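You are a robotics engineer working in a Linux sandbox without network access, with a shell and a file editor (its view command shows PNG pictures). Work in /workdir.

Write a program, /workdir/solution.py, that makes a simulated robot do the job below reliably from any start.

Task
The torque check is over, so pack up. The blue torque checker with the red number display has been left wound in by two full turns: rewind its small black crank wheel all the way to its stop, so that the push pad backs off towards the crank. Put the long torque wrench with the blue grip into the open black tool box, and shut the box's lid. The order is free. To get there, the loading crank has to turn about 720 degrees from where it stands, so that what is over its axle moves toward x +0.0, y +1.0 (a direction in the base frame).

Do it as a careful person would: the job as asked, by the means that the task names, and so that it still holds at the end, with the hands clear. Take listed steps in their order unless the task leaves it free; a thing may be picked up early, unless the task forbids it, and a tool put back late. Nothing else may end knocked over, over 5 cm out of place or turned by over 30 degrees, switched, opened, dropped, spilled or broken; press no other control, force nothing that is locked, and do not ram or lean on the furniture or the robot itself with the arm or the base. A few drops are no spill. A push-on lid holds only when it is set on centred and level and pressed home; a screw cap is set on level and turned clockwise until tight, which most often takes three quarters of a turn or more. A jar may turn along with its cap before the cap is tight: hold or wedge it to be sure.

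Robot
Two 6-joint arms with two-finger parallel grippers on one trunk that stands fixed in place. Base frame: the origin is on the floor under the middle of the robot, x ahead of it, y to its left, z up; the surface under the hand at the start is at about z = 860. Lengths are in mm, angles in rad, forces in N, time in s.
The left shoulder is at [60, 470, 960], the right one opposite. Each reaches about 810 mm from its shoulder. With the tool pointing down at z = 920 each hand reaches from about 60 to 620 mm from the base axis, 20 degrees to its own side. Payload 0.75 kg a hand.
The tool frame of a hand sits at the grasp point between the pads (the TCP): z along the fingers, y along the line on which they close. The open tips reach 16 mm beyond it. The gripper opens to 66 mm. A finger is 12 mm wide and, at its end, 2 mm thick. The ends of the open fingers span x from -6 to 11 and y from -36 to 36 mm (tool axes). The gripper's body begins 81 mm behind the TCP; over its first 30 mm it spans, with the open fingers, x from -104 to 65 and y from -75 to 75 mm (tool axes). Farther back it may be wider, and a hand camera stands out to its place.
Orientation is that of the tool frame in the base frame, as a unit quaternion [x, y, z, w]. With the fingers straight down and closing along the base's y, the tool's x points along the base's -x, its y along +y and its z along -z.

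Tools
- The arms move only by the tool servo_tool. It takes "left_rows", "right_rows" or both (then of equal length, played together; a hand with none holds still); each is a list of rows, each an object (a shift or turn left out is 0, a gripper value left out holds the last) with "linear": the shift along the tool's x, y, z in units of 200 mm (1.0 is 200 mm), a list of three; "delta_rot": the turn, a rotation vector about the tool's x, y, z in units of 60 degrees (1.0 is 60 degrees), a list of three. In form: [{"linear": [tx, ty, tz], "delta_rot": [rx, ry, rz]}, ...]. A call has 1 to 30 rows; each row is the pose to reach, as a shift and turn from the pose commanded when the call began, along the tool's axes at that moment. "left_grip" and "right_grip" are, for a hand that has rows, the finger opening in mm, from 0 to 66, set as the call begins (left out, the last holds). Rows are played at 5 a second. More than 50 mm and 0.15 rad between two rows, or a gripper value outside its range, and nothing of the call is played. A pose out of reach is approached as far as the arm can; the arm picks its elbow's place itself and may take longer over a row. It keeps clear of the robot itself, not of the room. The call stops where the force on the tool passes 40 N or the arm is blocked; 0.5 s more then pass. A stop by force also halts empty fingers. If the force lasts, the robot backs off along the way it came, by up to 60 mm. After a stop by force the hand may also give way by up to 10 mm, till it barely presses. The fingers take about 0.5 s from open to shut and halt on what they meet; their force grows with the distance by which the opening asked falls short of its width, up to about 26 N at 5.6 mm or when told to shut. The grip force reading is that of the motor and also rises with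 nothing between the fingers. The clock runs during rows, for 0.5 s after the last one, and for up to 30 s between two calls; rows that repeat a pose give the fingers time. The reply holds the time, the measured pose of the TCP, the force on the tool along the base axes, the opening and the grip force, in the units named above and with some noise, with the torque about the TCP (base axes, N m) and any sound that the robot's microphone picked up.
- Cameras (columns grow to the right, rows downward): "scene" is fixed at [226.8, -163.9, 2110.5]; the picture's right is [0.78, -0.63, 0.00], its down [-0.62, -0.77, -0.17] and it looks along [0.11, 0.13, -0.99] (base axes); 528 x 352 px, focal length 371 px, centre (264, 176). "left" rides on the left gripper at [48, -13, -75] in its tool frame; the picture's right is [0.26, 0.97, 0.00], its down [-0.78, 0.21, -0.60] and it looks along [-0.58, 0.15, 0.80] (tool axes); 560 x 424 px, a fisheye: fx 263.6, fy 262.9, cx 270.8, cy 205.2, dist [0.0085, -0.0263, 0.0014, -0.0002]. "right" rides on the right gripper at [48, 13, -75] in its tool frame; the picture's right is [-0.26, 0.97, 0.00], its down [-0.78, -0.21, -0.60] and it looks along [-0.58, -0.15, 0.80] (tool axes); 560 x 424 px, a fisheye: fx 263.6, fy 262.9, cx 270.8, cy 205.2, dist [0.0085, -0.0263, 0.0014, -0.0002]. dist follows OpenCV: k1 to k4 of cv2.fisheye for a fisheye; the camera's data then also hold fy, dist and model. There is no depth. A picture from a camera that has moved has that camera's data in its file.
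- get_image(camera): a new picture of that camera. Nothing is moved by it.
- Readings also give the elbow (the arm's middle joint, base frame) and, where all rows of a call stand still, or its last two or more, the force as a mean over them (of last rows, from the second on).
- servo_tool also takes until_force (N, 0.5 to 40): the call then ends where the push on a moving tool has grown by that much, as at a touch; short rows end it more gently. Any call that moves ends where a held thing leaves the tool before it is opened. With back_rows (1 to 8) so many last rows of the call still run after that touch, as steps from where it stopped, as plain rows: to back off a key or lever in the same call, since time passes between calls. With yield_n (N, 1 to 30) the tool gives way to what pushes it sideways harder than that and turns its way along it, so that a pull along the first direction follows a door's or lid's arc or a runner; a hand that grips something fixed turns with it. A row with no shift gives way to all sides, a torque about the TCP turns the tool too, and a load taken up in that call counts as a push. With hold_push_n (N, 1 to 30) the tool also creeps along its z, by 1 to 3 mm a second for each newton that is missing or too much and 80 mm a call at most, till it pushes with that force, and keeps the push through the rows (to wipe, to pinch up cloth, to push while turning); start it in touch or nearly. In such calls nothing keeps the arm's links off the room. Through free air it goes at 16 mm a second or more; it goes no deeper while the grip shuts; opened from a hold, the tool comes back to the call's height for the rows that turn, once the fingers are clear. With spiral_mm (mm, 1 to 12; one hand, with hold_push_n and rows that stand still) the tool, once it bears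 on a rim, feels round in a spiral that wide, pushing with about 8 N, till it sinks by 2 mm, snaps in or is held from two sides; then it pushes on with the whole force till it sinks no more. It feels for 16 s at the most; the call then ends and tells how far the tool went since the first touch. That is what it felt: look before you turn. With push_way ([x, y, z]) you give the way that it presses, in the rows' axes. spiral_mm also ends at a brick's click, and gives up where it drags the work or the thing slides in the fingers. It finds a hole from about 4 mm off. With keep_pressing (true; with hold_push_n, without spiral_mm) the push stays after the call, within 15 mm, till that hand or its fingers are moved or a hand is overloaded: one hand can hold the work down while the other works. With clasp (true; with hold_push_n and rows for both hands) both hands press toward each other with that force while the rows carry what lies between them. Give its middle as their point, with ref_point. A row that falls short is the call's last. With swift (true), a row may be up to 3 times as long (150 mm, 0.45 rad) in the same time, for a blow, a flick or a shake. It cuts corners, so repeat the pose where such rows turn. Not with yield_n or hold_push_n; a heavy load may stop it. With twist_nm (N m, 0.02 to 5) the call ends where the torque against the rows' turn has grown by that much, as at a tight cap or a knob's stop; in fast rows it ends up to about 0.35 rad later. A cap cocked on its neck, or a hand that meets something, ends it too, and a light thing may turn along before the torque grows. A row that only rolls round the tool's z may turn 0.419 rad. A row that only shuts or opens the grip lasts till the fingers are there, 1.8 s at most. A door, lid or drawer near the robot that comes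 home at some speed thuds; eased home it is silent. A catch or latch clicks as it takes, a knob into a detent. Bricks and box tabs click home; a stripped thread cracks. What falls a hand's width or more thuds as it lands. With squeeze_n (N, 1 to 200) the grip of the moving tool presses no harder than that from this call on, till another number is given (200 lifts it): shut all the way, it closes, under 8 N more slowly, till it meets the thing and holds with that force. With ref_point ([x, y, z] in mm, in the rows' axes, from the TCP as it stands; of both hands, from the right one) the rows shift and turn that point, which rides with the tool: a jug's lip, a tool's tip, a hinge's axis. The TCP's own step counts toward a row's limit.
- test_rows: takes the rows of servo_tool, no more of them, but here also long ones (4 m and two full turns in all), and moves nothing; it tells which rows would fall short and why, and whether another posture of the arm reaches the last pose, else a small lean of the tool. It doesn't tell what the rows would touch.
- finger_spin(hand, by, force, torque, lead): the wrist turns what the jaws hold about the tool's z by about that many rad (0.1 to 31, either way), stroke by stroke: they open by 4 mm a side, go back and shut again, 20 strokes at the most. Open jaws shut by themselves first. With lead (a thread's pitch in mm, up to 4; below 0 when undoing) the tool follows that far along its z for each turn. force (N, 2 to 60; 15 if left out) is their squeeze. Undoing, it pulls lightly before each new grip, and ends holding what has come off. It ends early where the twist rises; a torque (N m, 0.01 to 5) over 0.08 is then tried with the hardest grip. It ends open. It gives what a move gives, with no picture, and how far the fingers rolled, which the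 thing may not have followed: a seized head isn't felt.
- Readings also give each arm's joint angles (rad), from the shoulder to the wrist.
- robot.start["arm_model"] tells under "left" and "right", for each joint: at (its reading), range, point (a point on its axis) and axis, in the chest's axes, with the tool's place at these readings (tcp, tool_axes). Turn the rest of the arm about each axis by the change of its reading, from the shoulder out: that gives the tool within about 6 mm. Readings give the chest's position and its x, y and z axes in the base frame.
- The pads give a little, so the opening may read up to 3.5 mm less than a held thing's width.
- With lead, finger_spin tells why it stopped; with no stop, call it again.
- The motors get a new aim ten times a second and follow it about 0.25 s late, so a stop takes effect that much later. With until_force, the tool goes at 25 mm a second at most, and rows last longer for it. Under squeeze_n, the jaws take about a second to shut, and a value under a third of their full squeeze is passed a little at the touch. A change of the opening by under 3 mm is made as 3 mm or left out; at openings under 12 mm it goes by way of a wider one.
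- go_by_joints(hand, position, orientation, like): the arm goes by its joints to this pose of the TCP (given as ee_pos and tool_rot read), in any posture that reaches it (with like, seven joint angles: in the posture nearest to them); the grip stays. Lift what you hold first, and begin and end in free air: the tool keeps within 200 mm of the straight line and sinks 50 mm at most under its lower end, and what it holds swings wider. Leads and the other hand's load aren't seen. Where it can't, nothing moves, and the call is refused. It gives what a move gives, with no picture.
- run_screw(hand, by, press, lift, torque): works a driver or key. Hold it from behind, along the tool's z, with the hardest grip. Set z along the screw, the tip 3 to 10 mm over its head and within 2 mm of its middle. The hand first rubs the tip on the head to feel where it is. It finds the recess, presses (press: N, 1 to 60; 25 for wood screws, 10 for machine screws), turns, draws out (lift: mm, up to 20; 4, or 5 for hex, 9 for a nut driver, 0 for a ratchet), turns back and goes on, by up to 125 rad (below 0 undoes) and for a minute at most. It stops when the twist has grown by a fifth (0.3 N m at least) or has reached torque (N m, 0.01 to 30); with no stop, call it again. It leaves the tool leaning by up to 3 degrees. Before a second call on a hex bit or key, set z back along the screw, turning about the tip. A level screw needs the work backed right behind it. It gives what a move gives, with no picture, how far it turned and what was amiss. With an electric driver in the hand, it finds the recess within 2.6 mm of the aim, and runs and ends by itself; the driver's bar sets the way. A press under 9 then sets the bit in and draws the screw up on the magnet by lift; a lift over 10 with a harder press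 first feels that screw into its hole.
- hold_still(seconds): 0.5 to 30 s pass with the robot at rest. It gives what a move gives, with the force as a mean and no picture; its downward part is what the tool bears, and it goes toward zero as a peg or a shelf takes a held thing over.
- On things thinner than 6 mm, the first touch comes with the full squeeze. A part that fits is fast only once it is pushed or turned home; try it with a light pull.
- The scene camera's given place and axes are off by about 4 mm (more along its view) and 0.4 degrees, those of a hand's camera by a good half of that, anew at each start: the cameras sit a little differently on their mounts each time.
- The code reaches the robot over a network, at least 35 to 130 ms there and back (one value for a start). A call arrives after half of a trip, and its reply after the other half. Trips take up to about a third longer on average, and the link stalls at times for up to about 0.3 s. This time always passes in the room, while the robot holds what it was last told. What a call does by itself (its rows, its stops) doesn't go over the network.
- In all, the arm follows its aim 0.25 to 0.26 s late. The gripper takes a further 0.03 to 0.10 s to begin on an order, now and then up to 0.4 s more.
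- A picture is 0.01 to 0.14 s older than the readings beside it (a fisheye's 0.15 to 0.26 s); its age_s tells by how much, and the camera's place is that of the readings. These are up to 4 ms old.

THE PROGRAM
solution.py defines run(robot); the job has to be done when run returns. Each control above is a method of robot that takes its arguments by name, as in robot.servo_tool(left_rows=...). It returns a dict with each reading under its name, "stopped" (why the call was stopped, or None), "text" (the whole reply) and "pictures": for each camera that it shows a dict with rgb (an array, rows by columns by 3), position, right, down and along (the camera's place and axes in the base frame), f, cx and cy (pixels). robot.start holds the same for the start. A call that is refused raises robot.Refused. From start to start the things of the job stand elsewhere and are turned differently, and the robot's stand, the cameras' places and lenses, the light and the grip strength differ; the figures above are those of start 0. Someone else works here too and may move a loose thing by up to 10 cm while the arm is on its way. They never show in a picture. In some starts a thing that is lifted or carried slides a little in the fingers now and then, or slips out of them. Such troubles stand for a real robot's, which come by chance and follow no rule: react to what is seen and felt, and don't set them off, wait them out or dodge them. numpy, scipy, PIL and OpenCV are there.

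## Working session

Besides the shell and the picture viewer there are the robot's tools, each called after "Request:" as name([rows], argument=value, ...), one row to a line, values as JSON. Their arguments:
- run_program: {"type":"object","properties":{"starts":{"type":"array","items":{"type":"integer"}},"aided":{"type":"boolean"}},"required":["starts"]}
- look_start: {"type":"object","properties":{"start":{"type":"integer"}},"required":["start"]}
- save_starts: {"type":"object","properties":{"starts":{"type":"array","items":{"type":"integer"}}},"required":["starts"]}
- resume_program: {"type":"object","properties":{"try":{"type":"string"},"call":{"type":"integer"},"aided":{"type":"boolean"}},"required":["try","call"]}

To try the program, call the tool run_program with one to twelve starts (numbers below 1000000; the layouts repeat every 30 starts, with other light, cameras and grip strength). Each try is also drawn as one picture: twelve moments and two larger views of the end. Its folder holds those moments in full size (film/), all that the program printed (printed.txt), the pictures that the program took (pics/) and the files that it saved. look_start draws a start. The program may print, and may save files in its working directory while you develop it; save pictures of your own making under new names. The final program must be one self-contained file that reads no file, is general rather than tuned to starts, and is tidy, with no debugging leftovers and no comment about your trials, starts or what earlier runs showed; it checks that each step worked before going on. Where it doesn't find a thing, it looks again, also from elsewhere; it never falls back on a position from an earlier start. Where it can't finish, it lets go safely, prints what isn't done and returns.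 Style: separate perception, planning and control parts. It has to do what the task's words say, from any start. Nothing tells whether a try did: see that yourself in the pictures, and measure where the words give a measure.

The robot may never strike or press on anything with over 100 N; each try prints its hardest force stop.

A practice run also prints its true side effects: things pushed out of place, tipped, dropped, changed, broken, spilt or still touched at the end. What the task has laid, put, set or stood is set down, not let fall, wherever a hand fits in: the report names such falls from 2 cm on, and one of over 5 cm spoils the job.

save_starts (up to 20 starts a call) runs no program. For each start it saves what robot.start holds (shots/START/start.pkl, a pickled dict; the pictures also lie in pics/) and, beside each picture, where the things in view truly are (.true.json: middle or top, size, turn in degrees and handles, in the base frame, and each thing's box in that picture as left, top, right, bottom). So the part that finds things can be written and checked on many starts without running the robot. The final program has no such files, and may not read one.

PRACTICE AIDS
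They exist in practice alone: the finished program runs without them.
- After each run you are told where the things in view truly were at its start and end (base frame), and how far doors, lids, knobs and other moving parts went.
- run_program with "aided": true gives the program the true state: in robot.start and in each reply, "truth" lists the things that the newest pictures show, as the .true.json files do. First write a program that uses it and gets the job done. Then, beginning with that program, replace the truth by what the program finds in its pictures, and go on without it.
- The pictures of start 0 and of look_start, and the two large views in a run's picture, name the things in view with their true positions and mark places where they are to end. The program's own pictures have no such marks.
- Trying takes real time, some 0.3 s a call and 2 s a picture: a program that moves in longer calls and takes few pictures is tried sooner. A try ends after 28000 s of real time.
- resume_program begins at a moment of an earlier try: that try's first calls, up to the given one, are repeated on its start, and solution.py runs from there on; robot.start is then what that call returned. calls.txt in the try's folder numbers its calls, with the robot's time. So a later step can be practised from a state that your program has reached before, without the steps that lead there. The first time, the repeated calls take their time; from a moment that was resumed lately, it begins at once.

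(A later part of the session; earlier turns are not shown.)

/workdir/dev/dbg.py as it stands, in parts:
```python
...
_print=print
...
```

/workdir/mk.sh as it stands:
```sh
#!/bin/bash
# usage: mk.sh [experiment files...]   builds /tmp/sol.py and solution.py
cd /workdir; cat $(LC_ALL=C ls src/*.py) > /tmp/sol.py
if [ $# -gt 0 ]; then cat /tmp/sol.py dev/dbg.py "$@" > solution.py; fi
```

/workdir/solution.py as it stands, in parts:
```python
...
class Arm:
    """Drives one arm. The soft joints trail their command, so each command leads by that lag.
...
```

```bash
cd /workdir && cat src/g_arm.py src/h_task.py
```

```text
# ======================================================================================
# Control
# ======================================================================================

NO_LOAD = np.empty((0, 4))


class Arm:
    """Drives one arm. The soft joints trail their command, so each command leads by that lag.

    At long reach the shoulder is too weak to raise a load, and the joints' friction reads as a large force.
    So there the arm goes slowly, makes no fine corrections, and doesn't pull up its shoulder on the way down.
    """
    LAG = np.array([0.003, 0.018, 0.010, 0.005, 0.005, 0.005])
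    SAG = np.array([0, 0.010, 0.003, 0, 0, 0])
    ROWS_PER_CALL = 30
    STRETCHED, NEARLY_STRAIGHT = 1.0, 0.8

    def __init__(self, robot, side):
        self.robot, self.side = robot, side
        self.kin = Kinematics(robot.start["arm_model"][side], np.array(robot.start["chest position"]))
        self.reading = robot.start
        self.home = self.commanded = self.pose
        self.sense = np.zeros(6)
        self.bias = np.array([0, -0.010, 0, 0, 0, 0])
        self.clicks, self.load = 0, NO_LOAD

    @property
    def pose(self):
        rotation = Rotation.from_quat(self.reading[self.side + "_tool_rot"]).as_matrix()
        return frame(self.reading[self.side + "_ee_pos"], rotation)

    @property
    def joints(self):
        return self.kin.joints(self.pose)

    @property
    def bend(self):
        return self.kin.elbow_bend(self.joints)

    @property
    def is_loaded(self):
        return len(self.load) > 0

    @property
    def opening(self):
        return self.reading[self.side + "_opening"]

    def short_of(self, goal):
        return goal[:3, 3] - self.pose[:3, 3]

    def _play(self, commands, **options):
        """Sends commanded poses as rows. Returns False if the robot stopped the move."""
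        for first in range(0, len(commands), self.ROWS_PER_CALL):
            part = commands[first:first + self.ROWS_PER_CALL]
            rows = [{"linear": (step[:3, 3] / 200).tolist(),
                     "delta_rot": (rotation_vector(step[:3, :3]) / rad(60)).tolist()}
                    for step in np.linalg.inv(self.commanded) @ np.array(part)]
            self.reading = self.robot.servo_tool(**{self.side + "_rows": rows}, **options)
            self.clicks += "click" in self.reading["text"]
            self.commanded = part[-1]
            if self.reading["stopped"]:
                self.commanded, self.sense = self.pose, np.zeros(6)
                return False
        return True

    def attempt(self, poses):
        """Takes the tool through the poses. Returns False if the robot stopped it."""
        before, height, commands = self.joints, self.pose[2, 3], [self.commanded]
        for pose, q in zip(poses, self.kin.joints(np.array(poses))):
            self.sense = np.clip(self.sense + (q - before) / 0.004, -1, 1)
            if pose[2, 3] < height - 2 and self.kin.elbow_bend(q) < self.STRETCHED:
                self.sense[1] = 1
            before, height = q, pose[2, 3]
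            for command in self.paced(commands[-1], q + self.LAG * self.sense + self.bias - self.SAG * self.is_loaded):
                commands += list(pose_line(commands[-1], command, 45, 0.14))
        return self._play(commands[1:])

    def paced(self, start, goal):
        """Poses from a start pose to goal joints, which lie the closer the longer the reach is."""
        q = self.kin.joints(start)
        pace = np.interp(self.kin.elbow_bend(np.array([q, goal])).min(), (0.95, 1.35), (0.016, 0.08))
        return self.kin.pose(np.linspace(q, goal, 2 + int(np.abs(goal - q)[1:3].max() / pace))[1:])

    def follow(self, poses):
        """Takes the tool through free air. After a stop at long reach it goes on, as long as it is on its way."""
        poses = np.array(poses)
        for _ in range(10):
            if self.attempt(poses):
                return
            astray = np.linalg.norm(poses[:, :3, 3] - self.pose[:3, 3], axis=1).min() > 35
            if astray or "force" not in self.reading["stopped"] or self.bend > self.STRETCHED:
                break
            poses = self.rest_of(poses)
        raise Trouble(f"the {self.side} arm was stopped: {self.reading['stopped']}")

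    def rest_of(self, poses):
        """The poses of a way that still lie ahead of the arm."""
        nearest = np.argmin(np.abs((self.kin.joints(poses) - self.joints) * SWAY).sum(1))
        return poses[min(nearest + 1, len(poses) - 1):]

    def back_out(self, way):
        """Goes back along a way, from as far as the tool has got."""
        self.follow(self.rest_of(way[::-1]))

    def move(self, goal, step=20):
        self.follow(pose_line(self.pose, goal, step))

    def settle(self, goal, step=20, within=3):
        """Moves straight to a goal in free air and corrects what the joints fall short."""
        for _ in range(3):
            if np.linalg.norm(self.short_of(goal)) < (within if self.bend > self.NEARLY_STRAIGHT else 16):
                break
            self.move(goal, step)
            if np.linalg.norm(self.short_of(goal)) > 32:
                raise Trouble(f"the {self.side} arm is held back")
            if self.bend > self.STRETCHED:
                self.bias = np.clip(self.bias + 0.6 * (self.kin.joints(goal) - self.joints), -0.04, 0.04)

    def travel(self, goal, solids):
        """Goes to a goal by a way on which the arm and its load keep clear of the solids."""
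        hand = np.vstack([hand_spheres(self.opening, tips=True), self.load])
        self.follow(self.kin.pose(plan_route(self.kin, self.joints, self.kin.joints(goal), hand, solids)))
        self.settle(goal, within=7)

    def drive(self, path, piece=12, most_lead=17):
        """Drives a load along a closely spaced path, leading as far as it takes. Returns False if the load resists.

        The joints' friction can cause a stop by force too, so it takes three of them in one place to count.
        """
        places, here, lead, stops = path[:, :3, 3], 0, 0.0, 0
        for _ in range(len(path) // 3 + 4):
            goal = min(here + piece, len(path) - 1)
            way = unit(places[goal] - places[here])
            went = self.attempt(shifted(path[np.linspace(here, goal, 4).astype(int)[1:]], lead * way))
            reached = np.argmin(np.linalg.norm(places - self.pose[:3, 3], axis=1))
            if reached > len(path) - 4:
                return True
            stuck = reached < here + 2
            here, stops = reached, stops * stuck + (not went)
            if (stuck and lead == most_lead) or stops == 3 or not (went or "force" in self.reading["stopped"]):
                break
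            if went:
                lead = np.clip(lead + 0.7 * self.short_of(path[goal]) @ way, 0, most_lead)
        return False

    def touch_down(self, start, reach):
        """Lowers the tool from `start` in small steps until something bears it, and lets it rest there."""
        for depth in np.arange(4, reach + 1, 4):
            goal, before = shifted(start, -depth * Z), self.pose
            if self.attempt([goal]) and self.short_of(before)[2] < 1.7:
                borne = self.reading[self.side + "_force"][2] > 7
                if -self.short_of(goal)[2] > (6 if borne else 24):
                    break
        self.relax()

    def relax(self):
        """Stops pressing: commands the pose that the tool has."""
        self.sense = np.zeros(6)
        self.attempt([self.pose])

    def grip(self, opening, squeeze=200):
        self.load = NO_LOAD
        self._play([self.commanded] * 4, **{self.side + "_grip": opening, "squeeze_n": squeeze})


# ======================================================================================
# The task
# ======================================================================================

class Workplace:
    """The two arms, and what the cameras have shown of the bench."""
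    SPOTS = [(430, y, BENCH) for y in (-350, 350, 0)]

    def __init__(self, robot):
        self.robot = robot
        self.arms = {side: Arm(robot, side) for side in ("left", "right")}
        self.kins = {side: arm.kin for side, arm in self.arms.items()}
        self.scene = self.box = self.checker = self.wrench = None
        self.clutter, self.doubts, self.clicks_at_rest = [], [], 0

    @property
    def joints(self):
        return {side: arm.joints for side, arm in self.arms.items()}

    @property
    def clicks(self):
        return self.clicks_at_rest + sum(arm.clicks for arm in self.arms.values())

    def view(self, camera):
        reply = self.robot.get_image(camera=camera)
        picture = reply["pictures"][camera]
        self.clicks_at_rest += "click" in reply["text"]
        if camera == "scene":
            parts = [arm_spheres(arm.kin, arm.joints, hand_spheres(arm.opening, tips=True))
                     for arm in self.arms.values()]
            return View(picture, np.vstack([np.column_stack(part) for part in parts]))
        arm = self.arms[camera]
        fingers = finger_spheres(arm.opening)
        return View(picture, np.column_stack([carry(arm.pose, fingers[:, :3]), fingers[:, 3]]))

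    def search(self, name, find, landmark=None):
        """Looks for a thing in the scene; failing that, with the hands elsewhere and with their cameras."""
        found = find(self.scene)
        for spot in ([landmark.pose[:3, 3]] if landmark else []) + self.SPOTS:
            if found is not None:
                break
            rating, side, pose = plan_lookout(self.kins, spot, self.obstacles(self.box, self.checker))
            if rating > 0:
                self.travel(self.arms[side], pose)
                view = self.view(side)
                if landmark:
                    align_view(view, self.arms[side].pose, landmark)
                found = find(view) or find(self.view("scene"))
                self.withdraw()
        if found is None:
            raise Trouble(f"the {name} is not to be seen")
        return found

    def survey(self, with_wrench=False):
        """Brings the hands out of the way and finds the things anew."""
        self.withdraw()
        self.scene = self.view("scene")
        self.box = self.search("tool box", lambda view: find_box(view, self.box), self.box)
        self.checker = find_checker(self.scene, solids_of(self.box)) or self.checker
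        self.wrench = None
        if with_wrench:
            self.wrench = self.search("wrench", lambda view: find_wrench(view, self.box, solids_of(self.checker)),
                                      self.box)
        self.clutter = find_clutter(self.scene, solids_of(self.box, self.checker, self.wrench))

    def casts_doubt(self, known, seen):
        """Tells whether a sighting belies a thing's known place. An arm in view can mislead, so a repeat does not."""
        if alike(known, seen) or any(alike(known, place) and alike(seen, sighting) for place, sighting in self.doubts):
            return False
        self.doubts.append((known, seen))
        return True

    def box_has_moved(self, view):
        """Tells whether the view shows the box elsewhere than it was known to be, and notes its new place."""
        seen = find_box(view, self.box)
        if seen is None or seen.is_open != self.box.is_open or not self.casts_doubt(self.box, seen):
            return False
        self.box = seen
        return True

    def obstacles(self, *things):
        """For each arm: the things, the other arm, the room and the clutter."""
        walls = self.checker.surroundings() if self.checker else []
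        common = BENCH_SOLIDS + walls + self.clutter + solids_of(*things)
        return {side: common + arm_solids(other.kin, other.joints)
                for side, other in zip(self.arms, reversed(self.arms.values()))}

    def travel(self, arm, goal):
        """Takes an arm to a goal around all that is known."""
        arm.travel(goal, self.obstacles(self.box, self.checker, self.wrench)[arm.side])

    def withdraw(self):
        """Takes both arms back to where they started, clear of the bench."""
        for arm in self.arms.values():
            if np.linalg.norm(arm.short_of(arm.home)) > 20:
                self.travel(arm, arm.home)


def chosen(plan, what):
    """The arm's side and the details of a rated plan, if it is good enough."""
    rating, side, details = plan
    if rating < -32:
        raise Trouble(f"no hand has the room and reach to {what}")
    return side, details


class WrenchJob:
    """Takes the wrench from where it lies and lays it on the floor of the box."""
    undone = "the wrench is not laid in the box"
    LEAST_HELD, LEAST_GRIP, TIGHT, DROOPS = 10, 19.5, 6, rad(8)

    def __init__(self, place):
        self.place, self.way_up = place, None
        self.in_box = self.unset = False
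        self.droops = 0

    def is_done(self):
        place, self.in_box = self.place, False
        for arm in self.carriers():
            self.put_back(arm)
        place.survey(with_wrench=True)
        self.in_box = place.box.holds(place.wrench.ends()).all()
        return self.in_box and not self.unset

    def work(self):
        place = self.place
        if not place.box.is_open:
            raise Trouble("the lid of the box is not open")
        solids = place.obstacles(place.box, place.checker)
        setting = place.kins, place.wrench, place.box, solids
        picking = plan_pick(*setting)
        if picking[0] < self.TIGHT and not self.in_box:
            sliding = plan_sliding(*setting, free_slides(place.scene, place.wrench, place.box))
            if sliding[0] > picking[0] + 5:
                side, (grasp, shift) = chosen(sliding, "slide the wrench clear")
                return self.slide(place.arms[side], grasp, shift)
        side, grasp = chosen(picking, "move the wrench")
        arm, in_hand = place.arms[side], np.linalg.inv(grasp)
        shifts = plan_lifting(arm.kin, place.wrench, grasp, solids[side])
        self.take(arm, grasp)
        self.lift(arm, in_hand, shifts)
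        return self.lay_in_box(arm, self.carry_over_box(arm, in_hand))

    def check_hold(self, arm, by_shaft=False):
        if arm.opening < self.LEAST_HELD:
            raise Trouble("the wrench is not in the fingers")
        if by_shaft and arm.opening > self.LEAST_GRIP:
            raise Trouble("the fingers are not on the wrench's shaft")

    def check_still(self):
        """Makes sure that nobody has moved the wrench or the box."""
        place = self.place
        view = place.view("scene")
        if place.box_has_moved(view):
            raise Trouble("the box has been moved")
        if place.casts_doubt(place.wrench, find_wrench(view, place.box, solids_of(place.checker), place.wrench)):
            raise Trouble("the wrench is not where it was")

    def approach(self, arm, grasp):
        """Brings the open fingers over the wrench, and returns its pose as this arm's readings have it."""
        place, wrench = self.place, self.place.wrench
        arm.grip(PICK_OPENING)
        place.travel(arm, shifted(wrench.pose @ grasp, LOOK_HEIGHT * Z))
        self.check_still()
        arm.settle(shifted(wrench.pose @ grasp, CLOSE_LOOK_HEIGHT * Z), 15)
        self.check_still()
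        wrench = sight_lying_wrench(place.view(arm.side), wrench, LIGHT if self.in_box else COOL) or wrench
        arm.settle(shifted(wrench.pose @ grasp, 45 * Z))
        return wrench.pose

    def come_down(self, arm, hold):
        """Lowers the fingers around the wrench to the ground that it lies on, and shuts them."""
        arm.grip(AROUND_OPENING)
        arm.move(shifted(hold, 22 * Z), 8)
        arm.touch_down(shifted(hold, 22 * Z), 40)
        self.pinch(arm)

    def pinch(self, arm):
        arm.grip(DROP_OPENING - 3)
        arm.touch_down(arm.pose, 16)
        arm.grip(0)

    def regrip(self, arm, hold):
        arm.grip(AROUND_OPENING - 3)
        arm.move(shifted(hold, 3 * Z), 8)
        self.pinch(arm)

    def leave(self, arm):
        arm.grip(AROUND_OPENING)
        arm.move(shifted(arm.pose, 60 * Z), 12)

    def slide(self, arm, grasp, shift):
        lying = self.approach(arm, grasp)
        try:
            self.come_down(arm, lying @ grasp)
            self.check_hold(arm)
            arm.move(shifted(arm.pose, 3 * Z))
            arm.move(shifted(arm.pose, shift), 6)
        finally:
            self.leave(arm)

    def take(self, arm, grasp):
        """Takes the wrench's shaft where it balances, which is measured from the start of its grip."""
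        lying, way = self.approach(arm, grasp), way_to_grip(grasp)
        try:
            self.come_down(arm, lying @ grasp)
            self.check_hold(arm, by_shaft=True)
            first, along = arm.pose, lying[:3, 0]
            self.regrip(arm, shifted(first, (self.feel_for_grip(arm, along, way) - way) * along))
            self.check_hold(arm, by_shaft=True)
        except Trouble:
            self.leave(arm)
            raise

    def feel_for_grip(self, arm, along, aim):
        """How far along the shaft the fingers begin to shut on the thick grip, which is expected at `aim`."""
        first, thin, thick = arm.pose, -np.inf, np.inf
        for tolerance in (10, 10, 10, 10, 10, 12, 13, 14, 15):
            self.regrip(arm, shifted(first, aim * along))
            self.check_hold(arm)
            if arm.opening > self.LEAST_GRIP:
                thick = -arm.short_of(first) @ along
            else:
                thin = -arm.short_of(first) @ along
            aim = thick - 12 if np.isinf(thin) else thin + 12 if np.isinf(thick) else (thin + thick) / 2
            if thick - thin < tolerance:
                return aim
        raise Trouble("the wrench's grip is not to be felt")

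    def lift(self, arm, in_hand, shifts):
        """Lifts the wrench and looks whether it stays level. If not, a new hold is tried, but only twice."""
        before = self.place.view(arm.side)
        self.place.wrench, self.way_up, self.unset = None, pose_way(shifted(arm.pose, shifts), 12), True
        arm.load = wrench_spheres(in_hand)
        arm.follow([shifted(arm.pose, shifts[0] / 2), *self.way_up])
        self.check_hold(arm)
        droop = held_wrench_droop(before, self.place.view(arm.side), Wrench(arm.pose @ unrolled(in_hand)))
        if abs(droop) > self.DROOPS:
            arm.load = np.vstack([arm.load, wrench_spheres(unrolled(in_hand) @ frame(rotation=turn(Y, droop)))])
            self.droops += 1
            if self.droops <= 2:
                raise Trouble("the wrench droops in the fingers")

    def carry_over_box(self, arm, in_hand):
        """Brings the wrench over the box, looks where it has got to, and returns its corrected way down."""
        place, upright = self.place, unrolled(in_hand)
        for _ in range(3):
            solids = place.obstacles(place.box, place.checker)[arm.side]
            rating, path = plan_placing(arm.kin, place.box, in_hand, solids, arm.joints)
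            chosen((rating, arm.side, path), "lay the wrench in the box")
            self.reach_out(arm, path[0])
            view = place.view("scene")
            if not place.box_has_moved(view):
                offset = held_wrench_offset(view, Wrench(arm.pose @ upright), place.box.solids())
                first, *others = path @ frame(-upright[:3, :3] @ offset)
                return np.array([arm.pose, shifted(first, -20 * Z), *others])
        raise Trouble("the box does not stay in its place")

    def reach_out(self, arm, goal):
        """Carries the wrench to a goal. A stretched arm can't bring it back, so a stop close to the goal will do."""
        try:
            self.place.travel(arm, goal)
        except Trouble:
            if arm.bend > arm.STRETCHED or np.linalg.norm(arm.short_of(goal)) > 55:
                raise
        self.check_hold(arm)

    def lay_in_box(self, arm, path):
        way = pose_way(path[:-1], 12, 0.04)
        try:
            arm.follow(way[1:])
            arm.settle(way[-1])
            self.set_down(arm, way[-1], 56, DROP_OPENING)
        finally:
            arm.back_out(way)

    def set_down(self, arm, start, reach, opening):
        arm.touch_down(start, reach)
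        self.check_hold(arm)
        arm.grip(opening)
        self.unset = False

    def carriers(self):
        """The arms that hold the wrench; one that it has slipped from is marked as empty."""
        for arm in self.place.arms.values():
            if arm.opening < self.LEAST_HELD:
                arm.load = NO_LOAD
        return [arm for arm in self.place.arms.values() if arm.is_loaded]

    def put_back(self, arm):
        """Sets the held wrench down where it was taken from."""
        self.place.travel(arm, self.way_up[-1])
        arm.back_out(self.way_up)
        self.set_down(arm, self.way_up[0], 32, AROUND_OPENING)
        arm.move(shifted(self.way_up[0], 90 * Z), 12)

    def give_up(self):
        """Sets a wrench that is still held down on whatever lies below."""
        for arm in self.carriers():
            with reporting(self.place.robot):
                self.set_down(arm, arm.pose, arm.pose[2, 3] - BENCH, AROUND_OPENING)
                self.leave(arm)


class LidJob:
    """Tips the lid forward and presses it into its catch."""
    undone = "the lid of the box is not shut and latched"

    def __init__(self, place):
        self.place, self.clicks_before = place, place.clicks
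        self.inset = 30

    def is_done(self):
        self.place.survey()
        return not self.place.box.is_open and self.place.clicks > self.clicks_before

    def work(self):
        if self.place.box.is_open:
            self.tip()
        else:
            self.press()

    def reach_for(self, what, planner, *details):
        """Plans a stroke on the lid and brings the shut fingers to its start."""
        place = self.place
        plan = planner(place.kins, place.joints, place.box, place.obstacles(place.checker), *details)
        side, path = chosen(plan, what)
        arm = place.arms[side]
        arm.grip(0)
        place.travel(arm, path[0])
        if place.box_has_moved(place.view("scene")):
            raise Trouble("the box has been moved")
        return arm, path

    def tip(self):
        place = self.place
        arm, path = self.reach_for("tip the lid", plan_tipping)
        way = pose_way(path, 10)
        try:
            arm.follow(way[1:])
        except Trouble:
            arm.back_out(way)
            raise
        place.box = find_box(place.view("scene"), place.box) or replace(place.box, lid=Box.ON_CATCH)

    def press(self):
        """Presses near the lid's front edge. After a miss the next press goes farther in, else farther out."""
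        arm, (over, on) = self.reach_for("press the lid", plan_pressing, self.inset)
        clicks = arm.clicks
        arm.move(shifted(on, 18 * Z), 8)
        for depth in range(-12, 53, 4):
            if not arm.attempt([shifted(on, -depth * Z)]) or arm.clicks > clicks:
                break
        self.inset += 35 if arm.short_of(on)[2] > 30 else -12
        arm.move(over, 12)


class CrankJob:
    """Turns the crank stroke by stroke, with a look after each, until it goes no farther."""
    undone = "the crank is not wound back to its stop"
    WOUND_IN, STALLED = rad(720), rad(8)
    OPENING, SQUEEZE, WHEEL_READS = 36, 20, (8, 18)

    def __init__(self, place):
        self.place, self.at_stop = place, False
        self.first_angle, self.angle = None, 0.0

    def is_done(self):
        self.place.withdraw()
        return self.at_stop

    def work(self):
        place = self.place
        if place.checker is None:
            place.checker = place.search("torque checker", lambda view: find_checker(view, solids_of(place.box)))
        plan = plan_cranking(place.kins, place.checker, place.obstacles(place.box))
        side, (lean, roll) = chosen(plan, "turn the crank")
        arm, lookout = place.arms[side], crank_lookout(place.checker, lean)
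        checker = self.sight(arm, lookout)
        while self.angle - self.first_angle < 1.6 * self.WOUND_IN:
            before = self.angle
            resisted = not self.stroke(arm, *crank_stroke(checker, lean, roll, self.angle))
            checker = self.sight(arm, lookout)
            if self.angle - before < self.STALLED:
                self.at_stop = resisted and self.angle - self.first_angle > 0.96 * self.WOUND_IN
                if self.at_stop:
                    return
                raise Trouble("the crank did not follow the hand")
        raise Trouble("the crank turns on without a stop")

    def sight(self, arm, lookout):
        """Notes how the crank stands, and returns the checker's place as this arm's readings have it."""
        place = self.place
        arm.grip(WIDEST_OPENING)
        place.travel(arm, lookout)
        seen = sight_crank(place.view(arm.side), arm.pose, place.checker, solids_of(place.box))
        if seen is None:
            raise Trouble("the hand's camera does not show the crank")
        checker, angle = seen
        self.angle += wrap(angle - self.angle)
        if self.first_angle is None:
            self.first_angle = self.angle
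        return checker

    def stroke(self, arm, pinch, path):
        """Takes the crank along a path. Returns False if it resisted on the way."""
        back = -70 * path[0, :3, 2]
        arm.grip(self.OPENING if pinch else 0)
        self.place.travel(arm, shifted(path[0], back))
        try:
            arm.settle(path[0], 10)
            if pinch:
                arm.grip(0, self.SQUEEZE)
                if not self.WHEEL_READS[0] < arm.opening < self.WHEEL_READS[1]:
                    raise Trouble("the crank's wheel is not in the fingers")
            return arm.drive(path)
        finally:
            arm.relax()
            if pinch:
                arm.grip(self.OPENING)
            arm.move(shifted(arm.pose, back), 12)


@contextmanager
def reporting(robot):
    """Prints what goes wrong, and lets the program go on."""
    try:
        yield
    except (Trouble, robot.Refused) as trouble:
        print(f"Trouble: {trouble}")


def carry_out(job, tries):
    """Works at a job until it checks out as done."""
    for tries_left in range(tries, -1, -1):
        with reporting(job.place.robot):
            if job.is_done():
                return True
            if tries_left:
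                job.work()
    return False


def run(robot):
    place, undone = Workplace(robot), []
    wrench = WrenchJob(place)
    if not carry_out(wrench, 12):
        wrench.give_up()
        if not carry_out(wrench, 0):
            undone.append(wrench.undone)
    if not (wrench.in_box and carry_out(LidJob(place), 7)):
        undone.append(LidJob.undone)
    if not carry_out(CrankJob(place), 8):
        undone.append(CrankJob.undone)
    print("Not done: " + "; ".join(undone) if undone else "All done.")
```

```bash
cd /workdir && cat src/d_planning.py; cat dev/dbg.py; cat dev/none.py
```

```text
# ======================================================================================
# Planning
# ======================================================================================

class Kinematics:
    """An arm's six joints: waist, shoulder, elbow, forearm roll, wrist bend, tool roll.

    Only postures with the elbow up and a positive wrist bend are used, so a pose has one solution.
    """
    TOOL = np.column_stack([-Z, Y, X])
    LEAST_BEND = 0.2

    def __init__(self, model, chest):
        shoulder, elbow, wrist = (np.array(model["point"][i]) for i in (1, 3, 5))
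        self.shoulder = shoulder + chest
        self.upper, self.fore = np.linalg.norm(elbow - shoulder), np.linalg.norm(wrist - elbow)
        self.hand = np.linalg.norm(model["tcp"] - wrist)
        self.crook = np.arctan2((elbow - shoulder)[0], (elbow - shoulder)[2]) - model["at"][1]
        self.low, self.high = np.array(model["range"])[[0, 1, 3, 4, 5, 6]].T
        self.low[4] = self.LEAST_BEND

    def links(self, q):
        """Elbow position(s) and tool pose(s) for joint angles (..., 6)."""
        waist = turn(Z, q[..., 0])
        elbow = self.shoulder + (waist @ turn(Y, q[..., 1] + self.crook))[..., 2] * self.upper
        forearm = waist @ turn(Y, q[..., 1] + q[..., 2] - np.pi / 2)
        hand = forearm @ turn(X, q[..., 3]) @ turn(Y, q[..., 4]) @ turn(X, q[..., 5])
        return elbow, frame(elbow + forearm[..., 0] * self.fore + hand[..., 0] * self.hand, hand @ self.TOOL)

    def pose(self, q):
        return self.links(q)[1]

    def joints(self, pose):
        """Joint angles for tool pose(s); the arm is stretched out towards what it cannot reach."""
        wrist = pose[..., :3, 3] - pose[..., :3, 2] * self.hand - self.shoulder
        out, up = np.hypot(wrist[..., 0], wrist[..., 1]), wrist[..., 2]
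        span = np.hypot(out, up)
        waist = np.arctan2(wrist[..., 1], wrist[..., 0])
        spread = (self.upper ** 2 + span ** 2 - self.fore ** 2) / (2 * self.upper * span)
        lean = np.arctan2(out, up) - np.arccos(np.clip(spread, -1, 1))
        dip = -np.arctan2(up - self.upper * np.cos(lean), out - self.upper * np.sin(lean))
        m = np.swapaxes(turn(Z, waist) @ turn(Y, dip), -1, -2) @ pose[..., :3, :3] @ self.TOOL.T
        return np.stack([waist, lean - self.crook, dip - lean + self.crook + np.pi / 2,
                         np.arctan2(m[..., 1, 0], -m[..., 2, 0]), np.arccos(np.clip(m[..., 0, 0], -1, 1)),
                         np.arctan2(m[..., 0, 1], m[..., 0, 2])], -1)

    def elbow_bend(self, q):
        return q[..., 2] - self.crook

    def slack(self, q):
        """How far the joints are from their limits, and the elbow from being straight."""
        to_limits = np.minimum(q - self.low, self.high - q).min(-1)
        return np.minimum(to_limits, 0.5 * (self.elbow_bend(q) - 0.35))


TIP, WIDEST_OPENING = 16.0, 66.0
CAMERA_PLACE, CAMERA_GAZE = np.array([48.0, 0, -75]), unit([-0.58, 0, 0.8])
BODY_SPHERES = np.array(
    [(x, y, -92, 15) for x in (-8, 10) for y in np.linspace(-61, 61, 6)]
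    + [(x, y, z, r) for x, z, r in ((53, -86, 14), (-72, -122, 20), (-96, -116, 20)) for y in (-11, 11)]
    + [(-45, 0, -128, 14), (-5, 0, -120, 28), (0, 0, -157, 35), (0, 0, -197, 38)])


def finger_spheres(opening):
    """Spheres (x, y, z, radius) that cover the fingers, in the tool frame, from the tips back."""
    finger = (3, 2, 12, 4), (5, 4, 5, 5), (7, 7, -3, 7), (11, 12, -20, 9), (15, 16, -38, 12), (17, 18, -58, 12)
    return np.array([(i * x, j * (opening / 2 + y), z, r) for x, y, z, r in finger for i in (-1, 1) for j in (-1, 1)])


def hand_spheres(opening, tips):
    fingers = finger_spheres(opening)
    return np.vstack([fingers if tips else fingers[-8:], BODY_SPHERES])


def wrench_spheres(in_hand):
    """Spheres that cover a wrench whose pose in the tool frame is `in_hand`, also if it tips in the fingers."""
    points = carry(frame(rotation=turn(Y, rad([-16, 0, 16]))) @ in_hand, np.outer(np.linspace(-152, 152, 11), X))
    return np.insert(points.reshape(-1, 3), 3, 16.0, 1)


def arm_spheres(kin, q, hand):
    """Centres (..., n, 3) and radii of the spheres that cover an arm with its hand."""
    elbow, tool = kin.links(q)
    wrist = tool[..., :3, 3] - tool[..., :3, 2] * kin.hand
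    fore, upper = np.linspace(0.13, 1, 8)[:, None], np.linspace(0.15, 0.6, 4)[:, None]
    centres = [carry(tool, hand[:, :3]), wrist[..., None, :] * (1 - fore) + elbow[..., None, :] * fore,
               elbow[..., None, :] * (1 - upper) + kin.shoulder * upper]
    return np.concatenate(centres, -2), np.concatenate([hand[:, 3], [36, 34, 30, 26, 26, 26, 32, 42], [38] * 4])


def arm_solids(kin, q):
    """A resting arm as an obstacle for the other one."""
    elbow, tool = kin.links(q)
    wrist = tool[:3, 3] - tool[:3, 2] * kin.hand
    solids = blocks(tool, (-115, 65, -75, 75, -235, -75), (-30, 30, -62, 62, -75, TIP))
    for start, end in ((kin.shoulder - 100 * Z, kin.shoulder), (kin.shoulder, elbow), (elbow, wrist)):
        along = Rotation.align_vectors([end - start], [X])[0].as_matrix()
        solids += blocks(frame(start, along), (-35, np.linalg.norm(end - start) + 35, -38, 38, -38, 38))
    return solids


def sphere_gaps(kin, q, hand, solids):
    """The distance to the solids of each sphere of the arm at joint angles (..., 6)."""
    centres, radii = arm_spheres(kin, q, hand)
    flat = centres.reshape(-1, 3).astype(np.float32)
    least = np.full(len(flat), np.inf, np.float32)
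    for pose, half in solids:
        pose = pose.astype(np.float32)
        beyond = np.maximum(np.abs((flat - pose[:3, 3]) @ pose[:3, :3]) - half.astype(np.float32), 0)
        least = np.minimum(least, np.einsum("ij,ij->i", beyond, beyond))
    return np.sqrt(least).reshape(centres.shape[:-1]) - radii


def room(kin, poses, hand, solids):
    """Rates paths (n, k, 4, 4) by their least clearance, less a charge near the joints' limits.

    `solids` holds one list of obstacles for each of the k steps. Paths that can't be followed get -inf.
    """
    q = kin.joints(poses)
    slack = kin.slack(q).min(-1)
    usable = (slack > 0.03) & (np.abs(np.diff(q, axis=1)).max((1, 2), initial=0) < 1.0)
    rating = np.full(len(poses), -np.inf)
    if usable.any():
        gaps = np.min([sphere_gaps(kin, q[usable, k], hand, around) for k, around in enumerate(solids)], (0, 2))
        rating[usable] = np.minimum(gaps, 28) - 80 * np.maximum(0.22 - slack[usable], 0)
    return rating


SWAY = np.array([1, 1, 1, 0.5, 0.5, 0.4])


def joint_line(start, end, step=0.05):
    return np.linspace(start, end, 2 + int((np.abs(end - start) * SWAY).max() / step))[1:]


def plan_route(kin, start, goal, hand, solids):
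    """Joint angles along a way through free air, found by growing random trees from both ends."""
    rng = np.random.default_rng(0)
    ends = np.array([start, goal])
    end_gaps = sphere_gaps(kin, ends, hand, solids)
    least_slack = min(0.12, kin.slack(ends).min() - 0.01)

    def free(q, wanted):
        """Tells where the arm has room and a bent elbow. Near the way's ends, as much as they have will do.

        But what comes nearer to a solid than the second of the wanted gaps must have been so near at that end.
        """
        from_ends = (np.abs(q[:, None] - ends) * SWAY).max(-1)
        eased = (end_gaps - 3 + 60 * from_ends[..., None]).min(1)
        least_gaps = np.maximum(np.minimum(wanted[0], eased.min(1, keepdims=True)), np.minimum(wanted[1], eased))
        least_bend = np.minimum(0.95, (kin.elbow_bend(ends) - 0.03 + 0.2 * from_ends).min(-1))
        return ((sphere_gaps(kin, q, hand, solids) >= least_gaps).all(1) & (kin.elbow_bend(q) >= least_bend)
                & (kin.slack(q) >= least_slack))

    def grow(tree, target, wanted):
        """Extends a tree (a list of ways from its root) towards the target and returns the new way."""
        way = tree[np.argmin(np.linalg.norm((np.array([way[-1] for way in tree]) - target) * SWAY, axis=1))]
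        line = joint_line(way[-1], target)
        for q in line[np.cumprod(free(line, wanted)) > 0]:
            way = way + [q]
            tree.append(way)
        return way

    def straightened(way, wanted):
        route, here = [], 0
        while here < len(way) - 1:
            there = next((k for k in range(len(way) - 1, here + 1, -1)
                          if free(joint_line(way[here], way[k]), wanted).all()), here + 1)
            route += list(joint_line(way[here], way[there]))
            here = there
        return route

    for wanted in ((35, 8), (22, 8), (10, 5), (10, -np.inf)):
        spread = np.linspace(0.4, 2, 2400)[:, None]
        between = kin.pose(start + rng.uniform(-0.1, 1.1, spread.shape) * (goal - start))
        shifts = spread * rng.normal((-60, 0, 40), (110, 110, 70), (len(spread), 3))
        swings = spread * rng.normal(0, (0.2, 0.2, 0.6), (len(spread), 3))
        targets = kin.joints(frame(between[:, :3, 3] + shifts, spin(swings) @ between[:, :3, :3]))
        trees = [[start]], [[goal]]
        for k, target in enumerate([goal, *targets[free(targets, wanted)]]):
            one = grow(trees[k % 2], target, wanted)
            other = grow(trees[1 - k % 2], one[-1], wanted)
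            if np.allclose(one[-1], other[-1]):
                way = (one + other[::-1])[::1 if k % 2 == 0 else -1]
                back = straightened([start, *straightened(way, wanted)][::-1], wanted)
                return np.array([goal, *back][-2::-1])
    raise Trouble("there is no free way for the arm")


def hand_attitudes(tilts):
    """Rotations of a hand that is tilted from pointing down, to all sides and rolled all ways, and their tilts."""
    tilt, bearing, roll = lattice(rad(tilts), rad(np.arange(0, 360, 20)), rad(np.arange(0, 360, 45))).T
    return turn(Z, bearing) @ turn(Y, tilt) @ turn(Z, roll - bearing) @ POINTING_DOWN, tilt


def plan_lookout(kins, spot, solids):
    """The rating, arm and tool pose from which a hand's camera looks down at a spot most steeply."""
    rotations, tilt = hand_attitudes(np.arange(0, 76, 15))
    gazes = rotations @ CAMERA_GAZE
    poses, plans = frame(spot - 370 * gazes - rotations @ CAMERA_PLACE, rotations), []
    for side, kin in kins.items():
        rating = room(kin, poses[:, None], hand_spheres(WIDEST_OPENING, tips=True), [solids[side]])
        rating -= 60 * (1 + gazes[:, 2]) + 3 * tilt
        plans.append((rating.max(), side, poses[np.argmax(rating)]))
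    return max(plans, key=lambda plan: plan[0])


# ---------------- development logging (not part of the final program) ----------------
import sys, traceback
np.set_printoptions(precision=1,suppress=True,linewidth=250)
_LOG=open('log.txt','w')
_print=print
def log(*a): _print(*a,file=_LOG,flush=True)
KNOWN={}; NCALL=[0]
def _note(rep):
    t=rep.get('truth')
    if t:
        if isinstance(t,dict): t=t.get('things',t)
        KNOWN.update({x['name']:x for x in t})
def _state(arm):
    if not KNOWN: return ''
    w=KNOWN.get('torque wrench'); b=KNOWN.get('tool box'); l=KNOWN.get('tool box lid'); c=KNOWN.get('loading crank')
    s=''
    if w: s+=' W%s %.0f/%.0f p%.0f'%([int(v) for v in w['centre']],w['yaw'],w['tilt'],np.degrees(np.arcsin(np.clip((w['foot_top_z'][1]-w['foot_top_z'][0]-27)/332,0,1))))
    if b: s+=' B%s %.0f L%.1f'%([int(v) for v in b['centre'][:2]],b['yaw'],l['now'] if l else -1)
    if c and arm.side=='left' and np.linalg.norm(arm.pose[:3,3]-c['pivot'])<150: s=' C%.1f peg%s'%(720-c['now'],carry(np.linalg.inv(arm.pose),np.array(c['handles'],float))[0])
    return s
_p=Arm._play
def _play(self,commands,**o):
    NCALL[0]+=1
    if NCALL[0]>520: raise SystemExit
    r=_p(self,commands,**o); _note(self.reading); R=self.reading
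    st=[f.name for f in traceback.extract_stack()[:-1] if f.name not in('run','_run','_run_module_as_main','is_done','carry_out','work','attempt','_attempt','follow','<module>','_run_code','_run_module_code','run_path','main')][-3:]
    ex=[l for l in R['text'].split('\n') if not l.startswith(('left','right','chest','time_s','stops so far'))]
    log('%.0f'%R['time_s'],self.side[0],'>'.join(st),len(commands),self.pose[:3,3],'o%.1f'%self.opening,'F',np.array(R[self.side+'_force']).round().astype(int),'e%.2f'%self.kin.elbow_bend(self.joints),_state(self),*[e[:90] for e in ex])
    return r
Arm._play=_play
import pickle
_LAGS=open('lags.pkl','wb'); _at=Arm.attempt
def _attempt(self,poses,*a,**k):
    q0=self.joints; r=_at(self,poses,*a,**k)
    st=[f.name for f in traceback.extract_stack()[:-1]][-5:]
    pickle.dump((self.side,st,r,q0,self.kin.joints(np.array(poses)),self.kin.joints(self.commanded),self.joints,self.sense.copy(),self.opening,self.pose,np.array(self.reading[self.side+'_force'])),_LAGS); _LAGS.flush()
    return r
Arm.attempt=_attempt
_LAST=[None]
_bf=best_fit
def best_fit(*a):
    f=_bf(*a); _LAST.append(f); return f
def _wrap(name):
    fn=globals()[name]
    def g(*a,**k):
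        if name=='plan_pick' and traceback.extract_stack()[-2].name=='plan_sliding': return fn(*a,**k)
        del _LAST[:]; r=fn(*a,**k); fits=['w%.0f q%.2f %s'%(f.weight,f.quality,'' if f.values is None or name.startswith('find') else np.array2string(f.values,precision=2)) for f in _LAST]
        d=r
        if isinstance(r,(Box,Wrench,Checker)): d='%s %.1f %s'%(r.pose[:3,3],np.degrees(heading(r.pose)),'lid %.0f'%np.degrees(r.lid) if isinstance(r,Box) else '')
        elif name=='sight_crank' and r: d='%s a%.0f true %s'%(r[0].pose[:3,3],np.degrees(r[1]),KNOWN.get('loading crank',{}).get('pivot'))
        elif name=='held_wrench_droop': d='%.0f'%np.degrees(r)
        elif name=='plan_cranking': d='%.0f %s %s'%(r[0],r[1],np.degrees(r[2]))
        elif name in('plan_pick',) and r[1]: d='%.0f %s z%s x%s'%(r[0],r[1],np.array2string(r[2][:3,2],precision=2),r[2][:3,0])
        elif name=='plan_lifting': d=r[-1]
        elif name=='plan_sliding': d='%.0f %s'%(r[0],r[1] and (r[1],r[2][0][:3,3],r[2][0][:3,2],r[2][1]))
        elif name.startswith('plan') and r[1]: d='%.0f %s %s z%s'%(r[0],r[1],r[2][[0,-1],:3,3].round().tolist(),r[2][0,:3,2])
        log('  #',name,d,*fits); return r
    globals()[name]=g
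for _n in 'find_box find_checker find_wrench sight_crank sight_lying_wrench held_wrench_offset held_wrench_droop plan_pick plan_lifting plan_sliding plan_tipping plan_pressing plan_cranking'.split(): _wrap(_n)
def print(*a): _print(*a); log('!!',*a)
_run=run
def run(robot):
    _note(robot.start); _run(robot)
import time as _t
_pr=plan_route
def plan_route(kin,a,b,hand,solids):
    t=_t.process_time(); r=_pr(kin,a,b,hand,solids); t=_t.process_time()-t
    g=sphere_gaps(kin,np.array([a,*r]),hand,solids).min(1)
    if t>3 or g.min()<10: log('  # route t%.1f gaps %.0f %.0f %.0f'%(t,g[0],g.min(),g[-1]))
    return r
```

```bash
cd /workdir && ls runs/055_start245/film; cat src/e_plan_jobs.py | sed -n 1,120p; cp solution.py /tmp/clean055.py; cat > dev/x_probe.py <<'E'
def run(robot):
    s=robot.start
    _print(s['text'][:1500])
    for t in s.get('truth') or []:
        if 'wrench' in t['name'] or 'box' in t['name']: _print(t)
    a=Arm(robot,'right'); _print(a.pose,a.joints,a.bend)
    r=robot.get_image(camera='scene'); r=robot.get_image(camera='right')
E
./mk.sh dev/x_probe.py
```

```text
00_0s.png
01_38s.png
02_52s.png
03_85s.png
04_124s.png
05_159s.png
06_241s.png
07_282s.png
08_346s.png
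09_454s.png
10_505s.png
11_595s.png


# ---- the wrench ----------------------------------------------------------------------

PICK_OPENING, AROUND_OPENING, DROP_OPENING = 50.0, 40.0, 30.0
LOOK_HEIGHT, CLOSE_LOOK_HEIGHT, OVER_RIM = 110.0, 55.0, 45.0


def wrench_grasp(flip, pitch, roll, along=Wrench.BALANCE):
    """Tool pose(s) in the frame of a lying wrench, the fingers across it and their tips evenly astride it."""
    rotation = turn(X, roll) @ turn(Y, pitch) @ turn(Z, flip) @ POINTING_DOWN
    return frame(np.multiply.outer(along, X) - rotation[..., 2] * (TIP - 12, TIP, TIP - 12), rotation)


def way_to_grip(grasp):
    """How far the fingers of a grasp at the balance point can go along the shaft before they meet the grip."""
    finger_width = np.interp(-np.arcsin(grasp[..., 0, 2]), rad([-50, -12, 16, 50]), (17, 11, 15.5, 29))
    return Wrench.GRIP_FROM - Wrench.BALANCE - finger_width


def awkwardness(pitch, roll):
    return 9 * np.abs(pitch) + 12 * np.abs(roll) + 12 * roll ** 2


def rising(poses, heights):
    """Paths (n, k, 4, 4) that go straight up from the poses."""
    return shifted(poses[:, None], np.outer(heights, Z))


def standing(solids):
    """The solids other than the bench and the box's floor."""
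    return [(pose, half) for pose, half in solids if pose[2, 3] + half[2] > BENCH + 10]


def grasp_room(kin, paths, solids):
    """Rates paths of a hand that reaches down to the ground, which only its fingertips may come near."""
    steps = paths.shape[1]
    return np.minimum(room(kin, paths, hand_spheres(PICK_OPENING, tips=False), [solids] * steps),
                      room(kin, paths, finger_spheres(AROUND_OPENING), [standing(solids)] * steps) + 5)


def unrolled(in_hand):
    """The held wrench's pose in the tool frame, rolled about its shaft so that the hand is above it."""
    shaft = unit(in_hand[:3, 0] * (1, 0, 1))
    upright = np.column_stack([shaft, Y, np.cross(shaft, Y)])
    return frame(in_hand[:3, 3] * (1, 0, 1), upright if upright[2, 2] < 0 else upright * (1, -1, -1))


def plan_lifting(kin, wrench, grasp, solids):
    """The shifts by which the held wrench best gets into the open; it may lie under the lid or close to a wall."""
    distance, bearing = lattice((0, 25, 50, 80, 120), rad(np.arange(0, 360, 20))).T
    aside = distance[:, None] * (turn(Z, bearing) @ X)
    shifts = aside[:, None] * np.c_[[0, 0.5, 1, 1]] + np.outer((20, 35, 60, LOOK_HEIGHT), Z)
    paths = shifted(wrench.pose @ grasp, shifts)
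    hand = np.vstack([hand_spheres(2 * Wrench.SHAFT_RADIUS, tips=False), wrench_spheres(np.linalg.inv(grasp))])
    rating = sum(room(kin, paths[:, -last:], hand, [standing(solids)] * last) for last in (1, 2, 3))
    rating -= 0.25 * distance + 60 * np.maximum(1.1 - kin.elbow_bend(kin.joints(paths[:, -1])), 0)
    return shifts[np.argmax(rating)]


def plan_placing(kin, box, in_hand, solids, start):
    """The rating and the tool's path of the best way to lower a held wrench to the box's floor.

    It comes in tipped and levels out inside, which leaves more room at its ends and shortens the reach.
    A stretched arm can't raise it, so a way is preferred that begins with a well bent elbow.
    """
    end, nearer, across, roll, tip = lattice((0, np.pi), (0, 10, 20), (-24, -12, 0, 12, 24), rad([-12, -6, 0, 6, 12]),
                                             rad([-30, -22, -14, 14, 22, 30])).T
    rest, half = box.FLOOR + Wrench.RADIUS, Wrench.HALF_LENGTH
    stages = [(22, box.RIM + OVER_RIM, 1), (22, box.RIM - 25, 1), (8, rest + 45, 0.8), (0, rest + 30, 0.3),
              (0, rest + 25, 0), (0, rest, 0)]
    low_end_inset, low_end_height, part = np.array(stages).T
    tips = np.outer(tip, part)
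    along = np.sign(tip)[:, None] * (nearer[:, None] + half - low_end_inset - half * np.cos(tips))
    middles = np.broadcast_arrays(along, across[:, None], low_end_height + half * np.abs(np.sin(tips)))
    attitudes = turn(Y, tips) @ (turn(Z, end) @ turn(X, roll))[:, None]
    paths = box.pose @ frame(np.stack(middles, -1), attitudes) @ np.linalg.inv(unrolled(in_hand))
    rating = room(kin, paths, hand_spheres(DROP_OPENING, tips=False), [solids] * len(part))
    rating -= 0.025 * nearer ** 2 + 0.05 * np.abs(across) + 8 * np.abs(roll) + 10 * (np.abs(tip) - rad(14))
    over = kin.joints(paths[:, 0])
    rating -= 0.7 * np.abs(over - start)[:, 3:].sum(-1) + 20 * np.maximum(0.8 - kin.elbow_bend(over), 0)
    return rating.max(), paths[np.argmax(rating)]


def rated_grasps(kin, wrench, solids):
    """The arm's grasps of a lying wrench, each as (rating, tool pose in the wrench's frame, joints when lifted)."""
    rolls = rad(np.arange(-40, 41, 5))
    for flip, pitch in lattice((0, np.pi), rad([-50, -45, *range(-40, 41, 8), 45, 50])):
        grasps = wrench_grasp(flip, pitch, rolls)
        feeling = shifted(grasps, np.outer(way_to_grip(grasps), X))
        paths = wrench.pose @ np.concatenate([feeling[:, None], rising(grasps, (0, 40, LOOK_HEIGHT))], 1)
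        lifted = kin.joints(paths[:, -1])
        rating = grasp_room(kin, paths, solids) - awkwardness(pitch, rolls)
        rating -= 20 * np.maximum(1.1 - kin.elbow_bend(lifted), 0)
        best = np.argmax(rating)
        if rating[best] > -18:
            yield rating[best] - 0.7 * abs(lifted[best, 5]) - 0.5 * flip, grasps[best], lifted[best]


def plan_pick(kins, wrench, box, solids):
    """The rating, arm and grasp that best suit taking the wrench from where it lies to the box."""
    plans = [(-np.inf, None, None)]
    for side, kin in kins.items():
        for picking, grasp, lifted in rated_grasps(kin, wrench, solids[side]):
            placing, _ = plan_placing(kin, box, np.linalg.inv(grasp), solids[side], lifted)
            plans.append((0.6 * min(picking, placing) + 0.2 * (picking + placing), side, grasp))
    return max(plans, key=lambda plan: plan[0])


def plan_sliding(kins, wrench, box, solids, shifts):
    """The rating, arm, and grasp and shift that best slide the wrench out of a tight spot, to be picked up there."""
    along, flip, pitch, roll = lattice((-120, -80, -40, 0, 40, 90, 140), (0, np.pi), rad(np.arange(-40, 41, 20)),
                                       rad(np.arange(-36, 37, 9))).T
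    grasps, plans = wrench_grasp(flip, pitch, roll, along), [(-np.inf, None, None)]
    for shift in shifts:
        later = plan_pick(kins, Wrench(shifted(wrench.pose, shift)), box, solids)[0]
        holds = wrench.pose @ grasps
        paths = np.concatenate([rising(holds, (LOOK_HEIGHT, 40, 0)), rising(shifted(holds, shift), (0, 60))], 1)
        for side, kin in kins.items():
            sliding = grasp_room(kin, paths, solids[side]) - awkwardness(pitch, roll) - 0.03 * np.abs(along)
```

Request:
resume_program(try="runs/055_start245", call=79, aided=true)

```text
start 245: the program ran to its end; ended at 153 s after 2 calls; force stops 12, the hardest at 40 N; side effects: wrench is still touched; picture: runs/056_start245/film.png
truly, at the start (base frame, mm): loading crank middle [558.0, 420.0, 919.0], turned to 720.0 degrees (shut 0.0, open 1080.0); torque wrench middle [514.0, -233.0, 873.0], turned -168.0 degrees; tool box middle [464.0, 134.0, 921.0], turned -103.0 degrees; tool box lid middle [634.0, 94.0, 1077.0], turned to 105.0 degrees (shut 0.0, open 105.0); tool battery middle [600.0, -341.0, 892.0], turned -90.0 degrees; red rag middle [503.0, -701.0, 861.0], its own corners [[374.0, -638.0, 861.0], [436.0, -825.0, 862.0], [625.0, -763.0, 861.0], [563.0, -576.0, 861.0]], 100% lying open; torque checker push pad middle [674.0, 420.0, 919.0], slid to -0.0 (shut 0.0, open 26.0)
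truly, at the end (base frame, mm): loading crank middle [558.0, 420.0, 919.0], turned to 720.0 degrees (shut 0.0, open 1080.0); torque wrench middle [463.0, 117.0, 878.0], turned -104.0 degrees; tool box middle [464.0, 134.0, 922.0], turned -103.0 degrees; tool box lid middle [634.0, 94.0, 1077.0], turned to 105.0 degrees (shut 0.0, open 105.0); torque checker push pad middle [674.0, 420.0, 919.0], slid to -0.0 (shut 0.0, open 26.0)
truly, parts that move: loading crank turns from 0 (shut) to 1080 (open) degrees: 720 at the start, 720 to 720 on the way, 720 at the end; tool box lid turns from 0 (shut) to 105 (open) degrees: 105 at the start, 105 to 105 on the way, 105 at the end; torque checker push pad slides from 0 (shut) to 26 (open) mm: -0 at the start, -0 to -0 on the way, -0 at the end; thirty millimetre black bolt drawer slides from 0 (shut) to 126 (open) mm: 0 at the start, 0 to 0 on the way, 0 at the end; twelve millimetre black bolt drawer slides from 0 (shut) to 126 (open) mm: 0 at the start, 0 to 0 on the way, 0 at the end; twelve millimetre brass bolt drawer slides from 0 (shut) to 126 (open) mm: 0 at the start, 0 to 0 on the way, 0 at the end; thirty millimetre stainless bolt drawer slides from 0 (shut) to 126 (open) mm: 0 at the start, 0 to 0 on the way, 0 at the end; sixteen millimetre brass bolt drawer slides from 0 (shut) to 126 (open) mm: 0 at the start, 0 to 0 on the way, 0 at the end
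time_s: 152.8
left_ee_pos: [300.7, 470.3, 1158.1]
left_tool_rot: [0.001, 1.0, -0.002, -0.004]
left_force: [-0.1, 0.3, -0.1]
left_torque: [0.01, 0.02, 0.02]
left_opening: 66.1
left_grasp_force: 0.1
left_joint angles: [-0.003, -0.333, 0.0, 1.581, 0.003, 1.902, -0.005]
left_elbow: [17.9, 469.9, 1262.8]
right_ee_pos: [457.9, 116.4, 876.3]
right_tool_rot: [-0.611, 0.714, 0.139, 0.312]
right_force: [-22.7, -30.3, -3.5]
right_torque: [0.35, -0.16, -0.06]
right_opening: 15.4
right_grasp_force: 33.4
right_joint angles: [0.941, 1.005, 0.0, 0.703, 0.176, 0.752, -0.562]
right_elbow: [228.2, -240.1, 1071.0]
right joints allow a turn about the tool's z of: [3.491, -2.443]
chest position: [0.0, -0.1, 959.9]
chest axes: [[1.0, 0.0, -0.0001], [0.0, 1.0, 0.0], [0.0001, 0.0, 1.0]]
stops so far: 12, the hardest at 40 N
stopped in row 4 (right hand): the force on the tool passed its limit at 40 N (the readings are from after the stop); the commanded pose is now the measured one
{'name': 'torque wrench', 'centre': [463.0, 117.0, 878.0], 'size': [332.0, 30.0, 26.0], 'yaw': -104.0, 'tilt': 8, 'foot_top_z': [863.0, 894.0]}
{'name': 'tool box', 'centre': [464.0, 134.0, 922.0], 'size': [400.0, 208.0, 123.0], 'yaw': -103.0, 'tilt': 0, 'foot_top_z': [860.0, 983.0]}
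{'name': 'tool box lid', 'centre': [634.0, 94.0, 1077.0], 'handles': [[626.0, 95.0, 1189.0]], 'moves': 'turns', 'axis': [0.23, 0.97, 0.0], 'pivot': [567.0, 109.0, 985.0], 'now': 105.0, 'shut_open': [0.0, 105.0]}
[[ -0.1  -1.    0.3 457.9]
 [ -0.8   0.2   0.6 116.4]
 [ -0.6  -0.2  -0.8 876.3]
 [  0.    0.    0.    1. ]] [ 0.9  1.   0.7  0.2  0.8 -0.6] 0.5067240281658711
```

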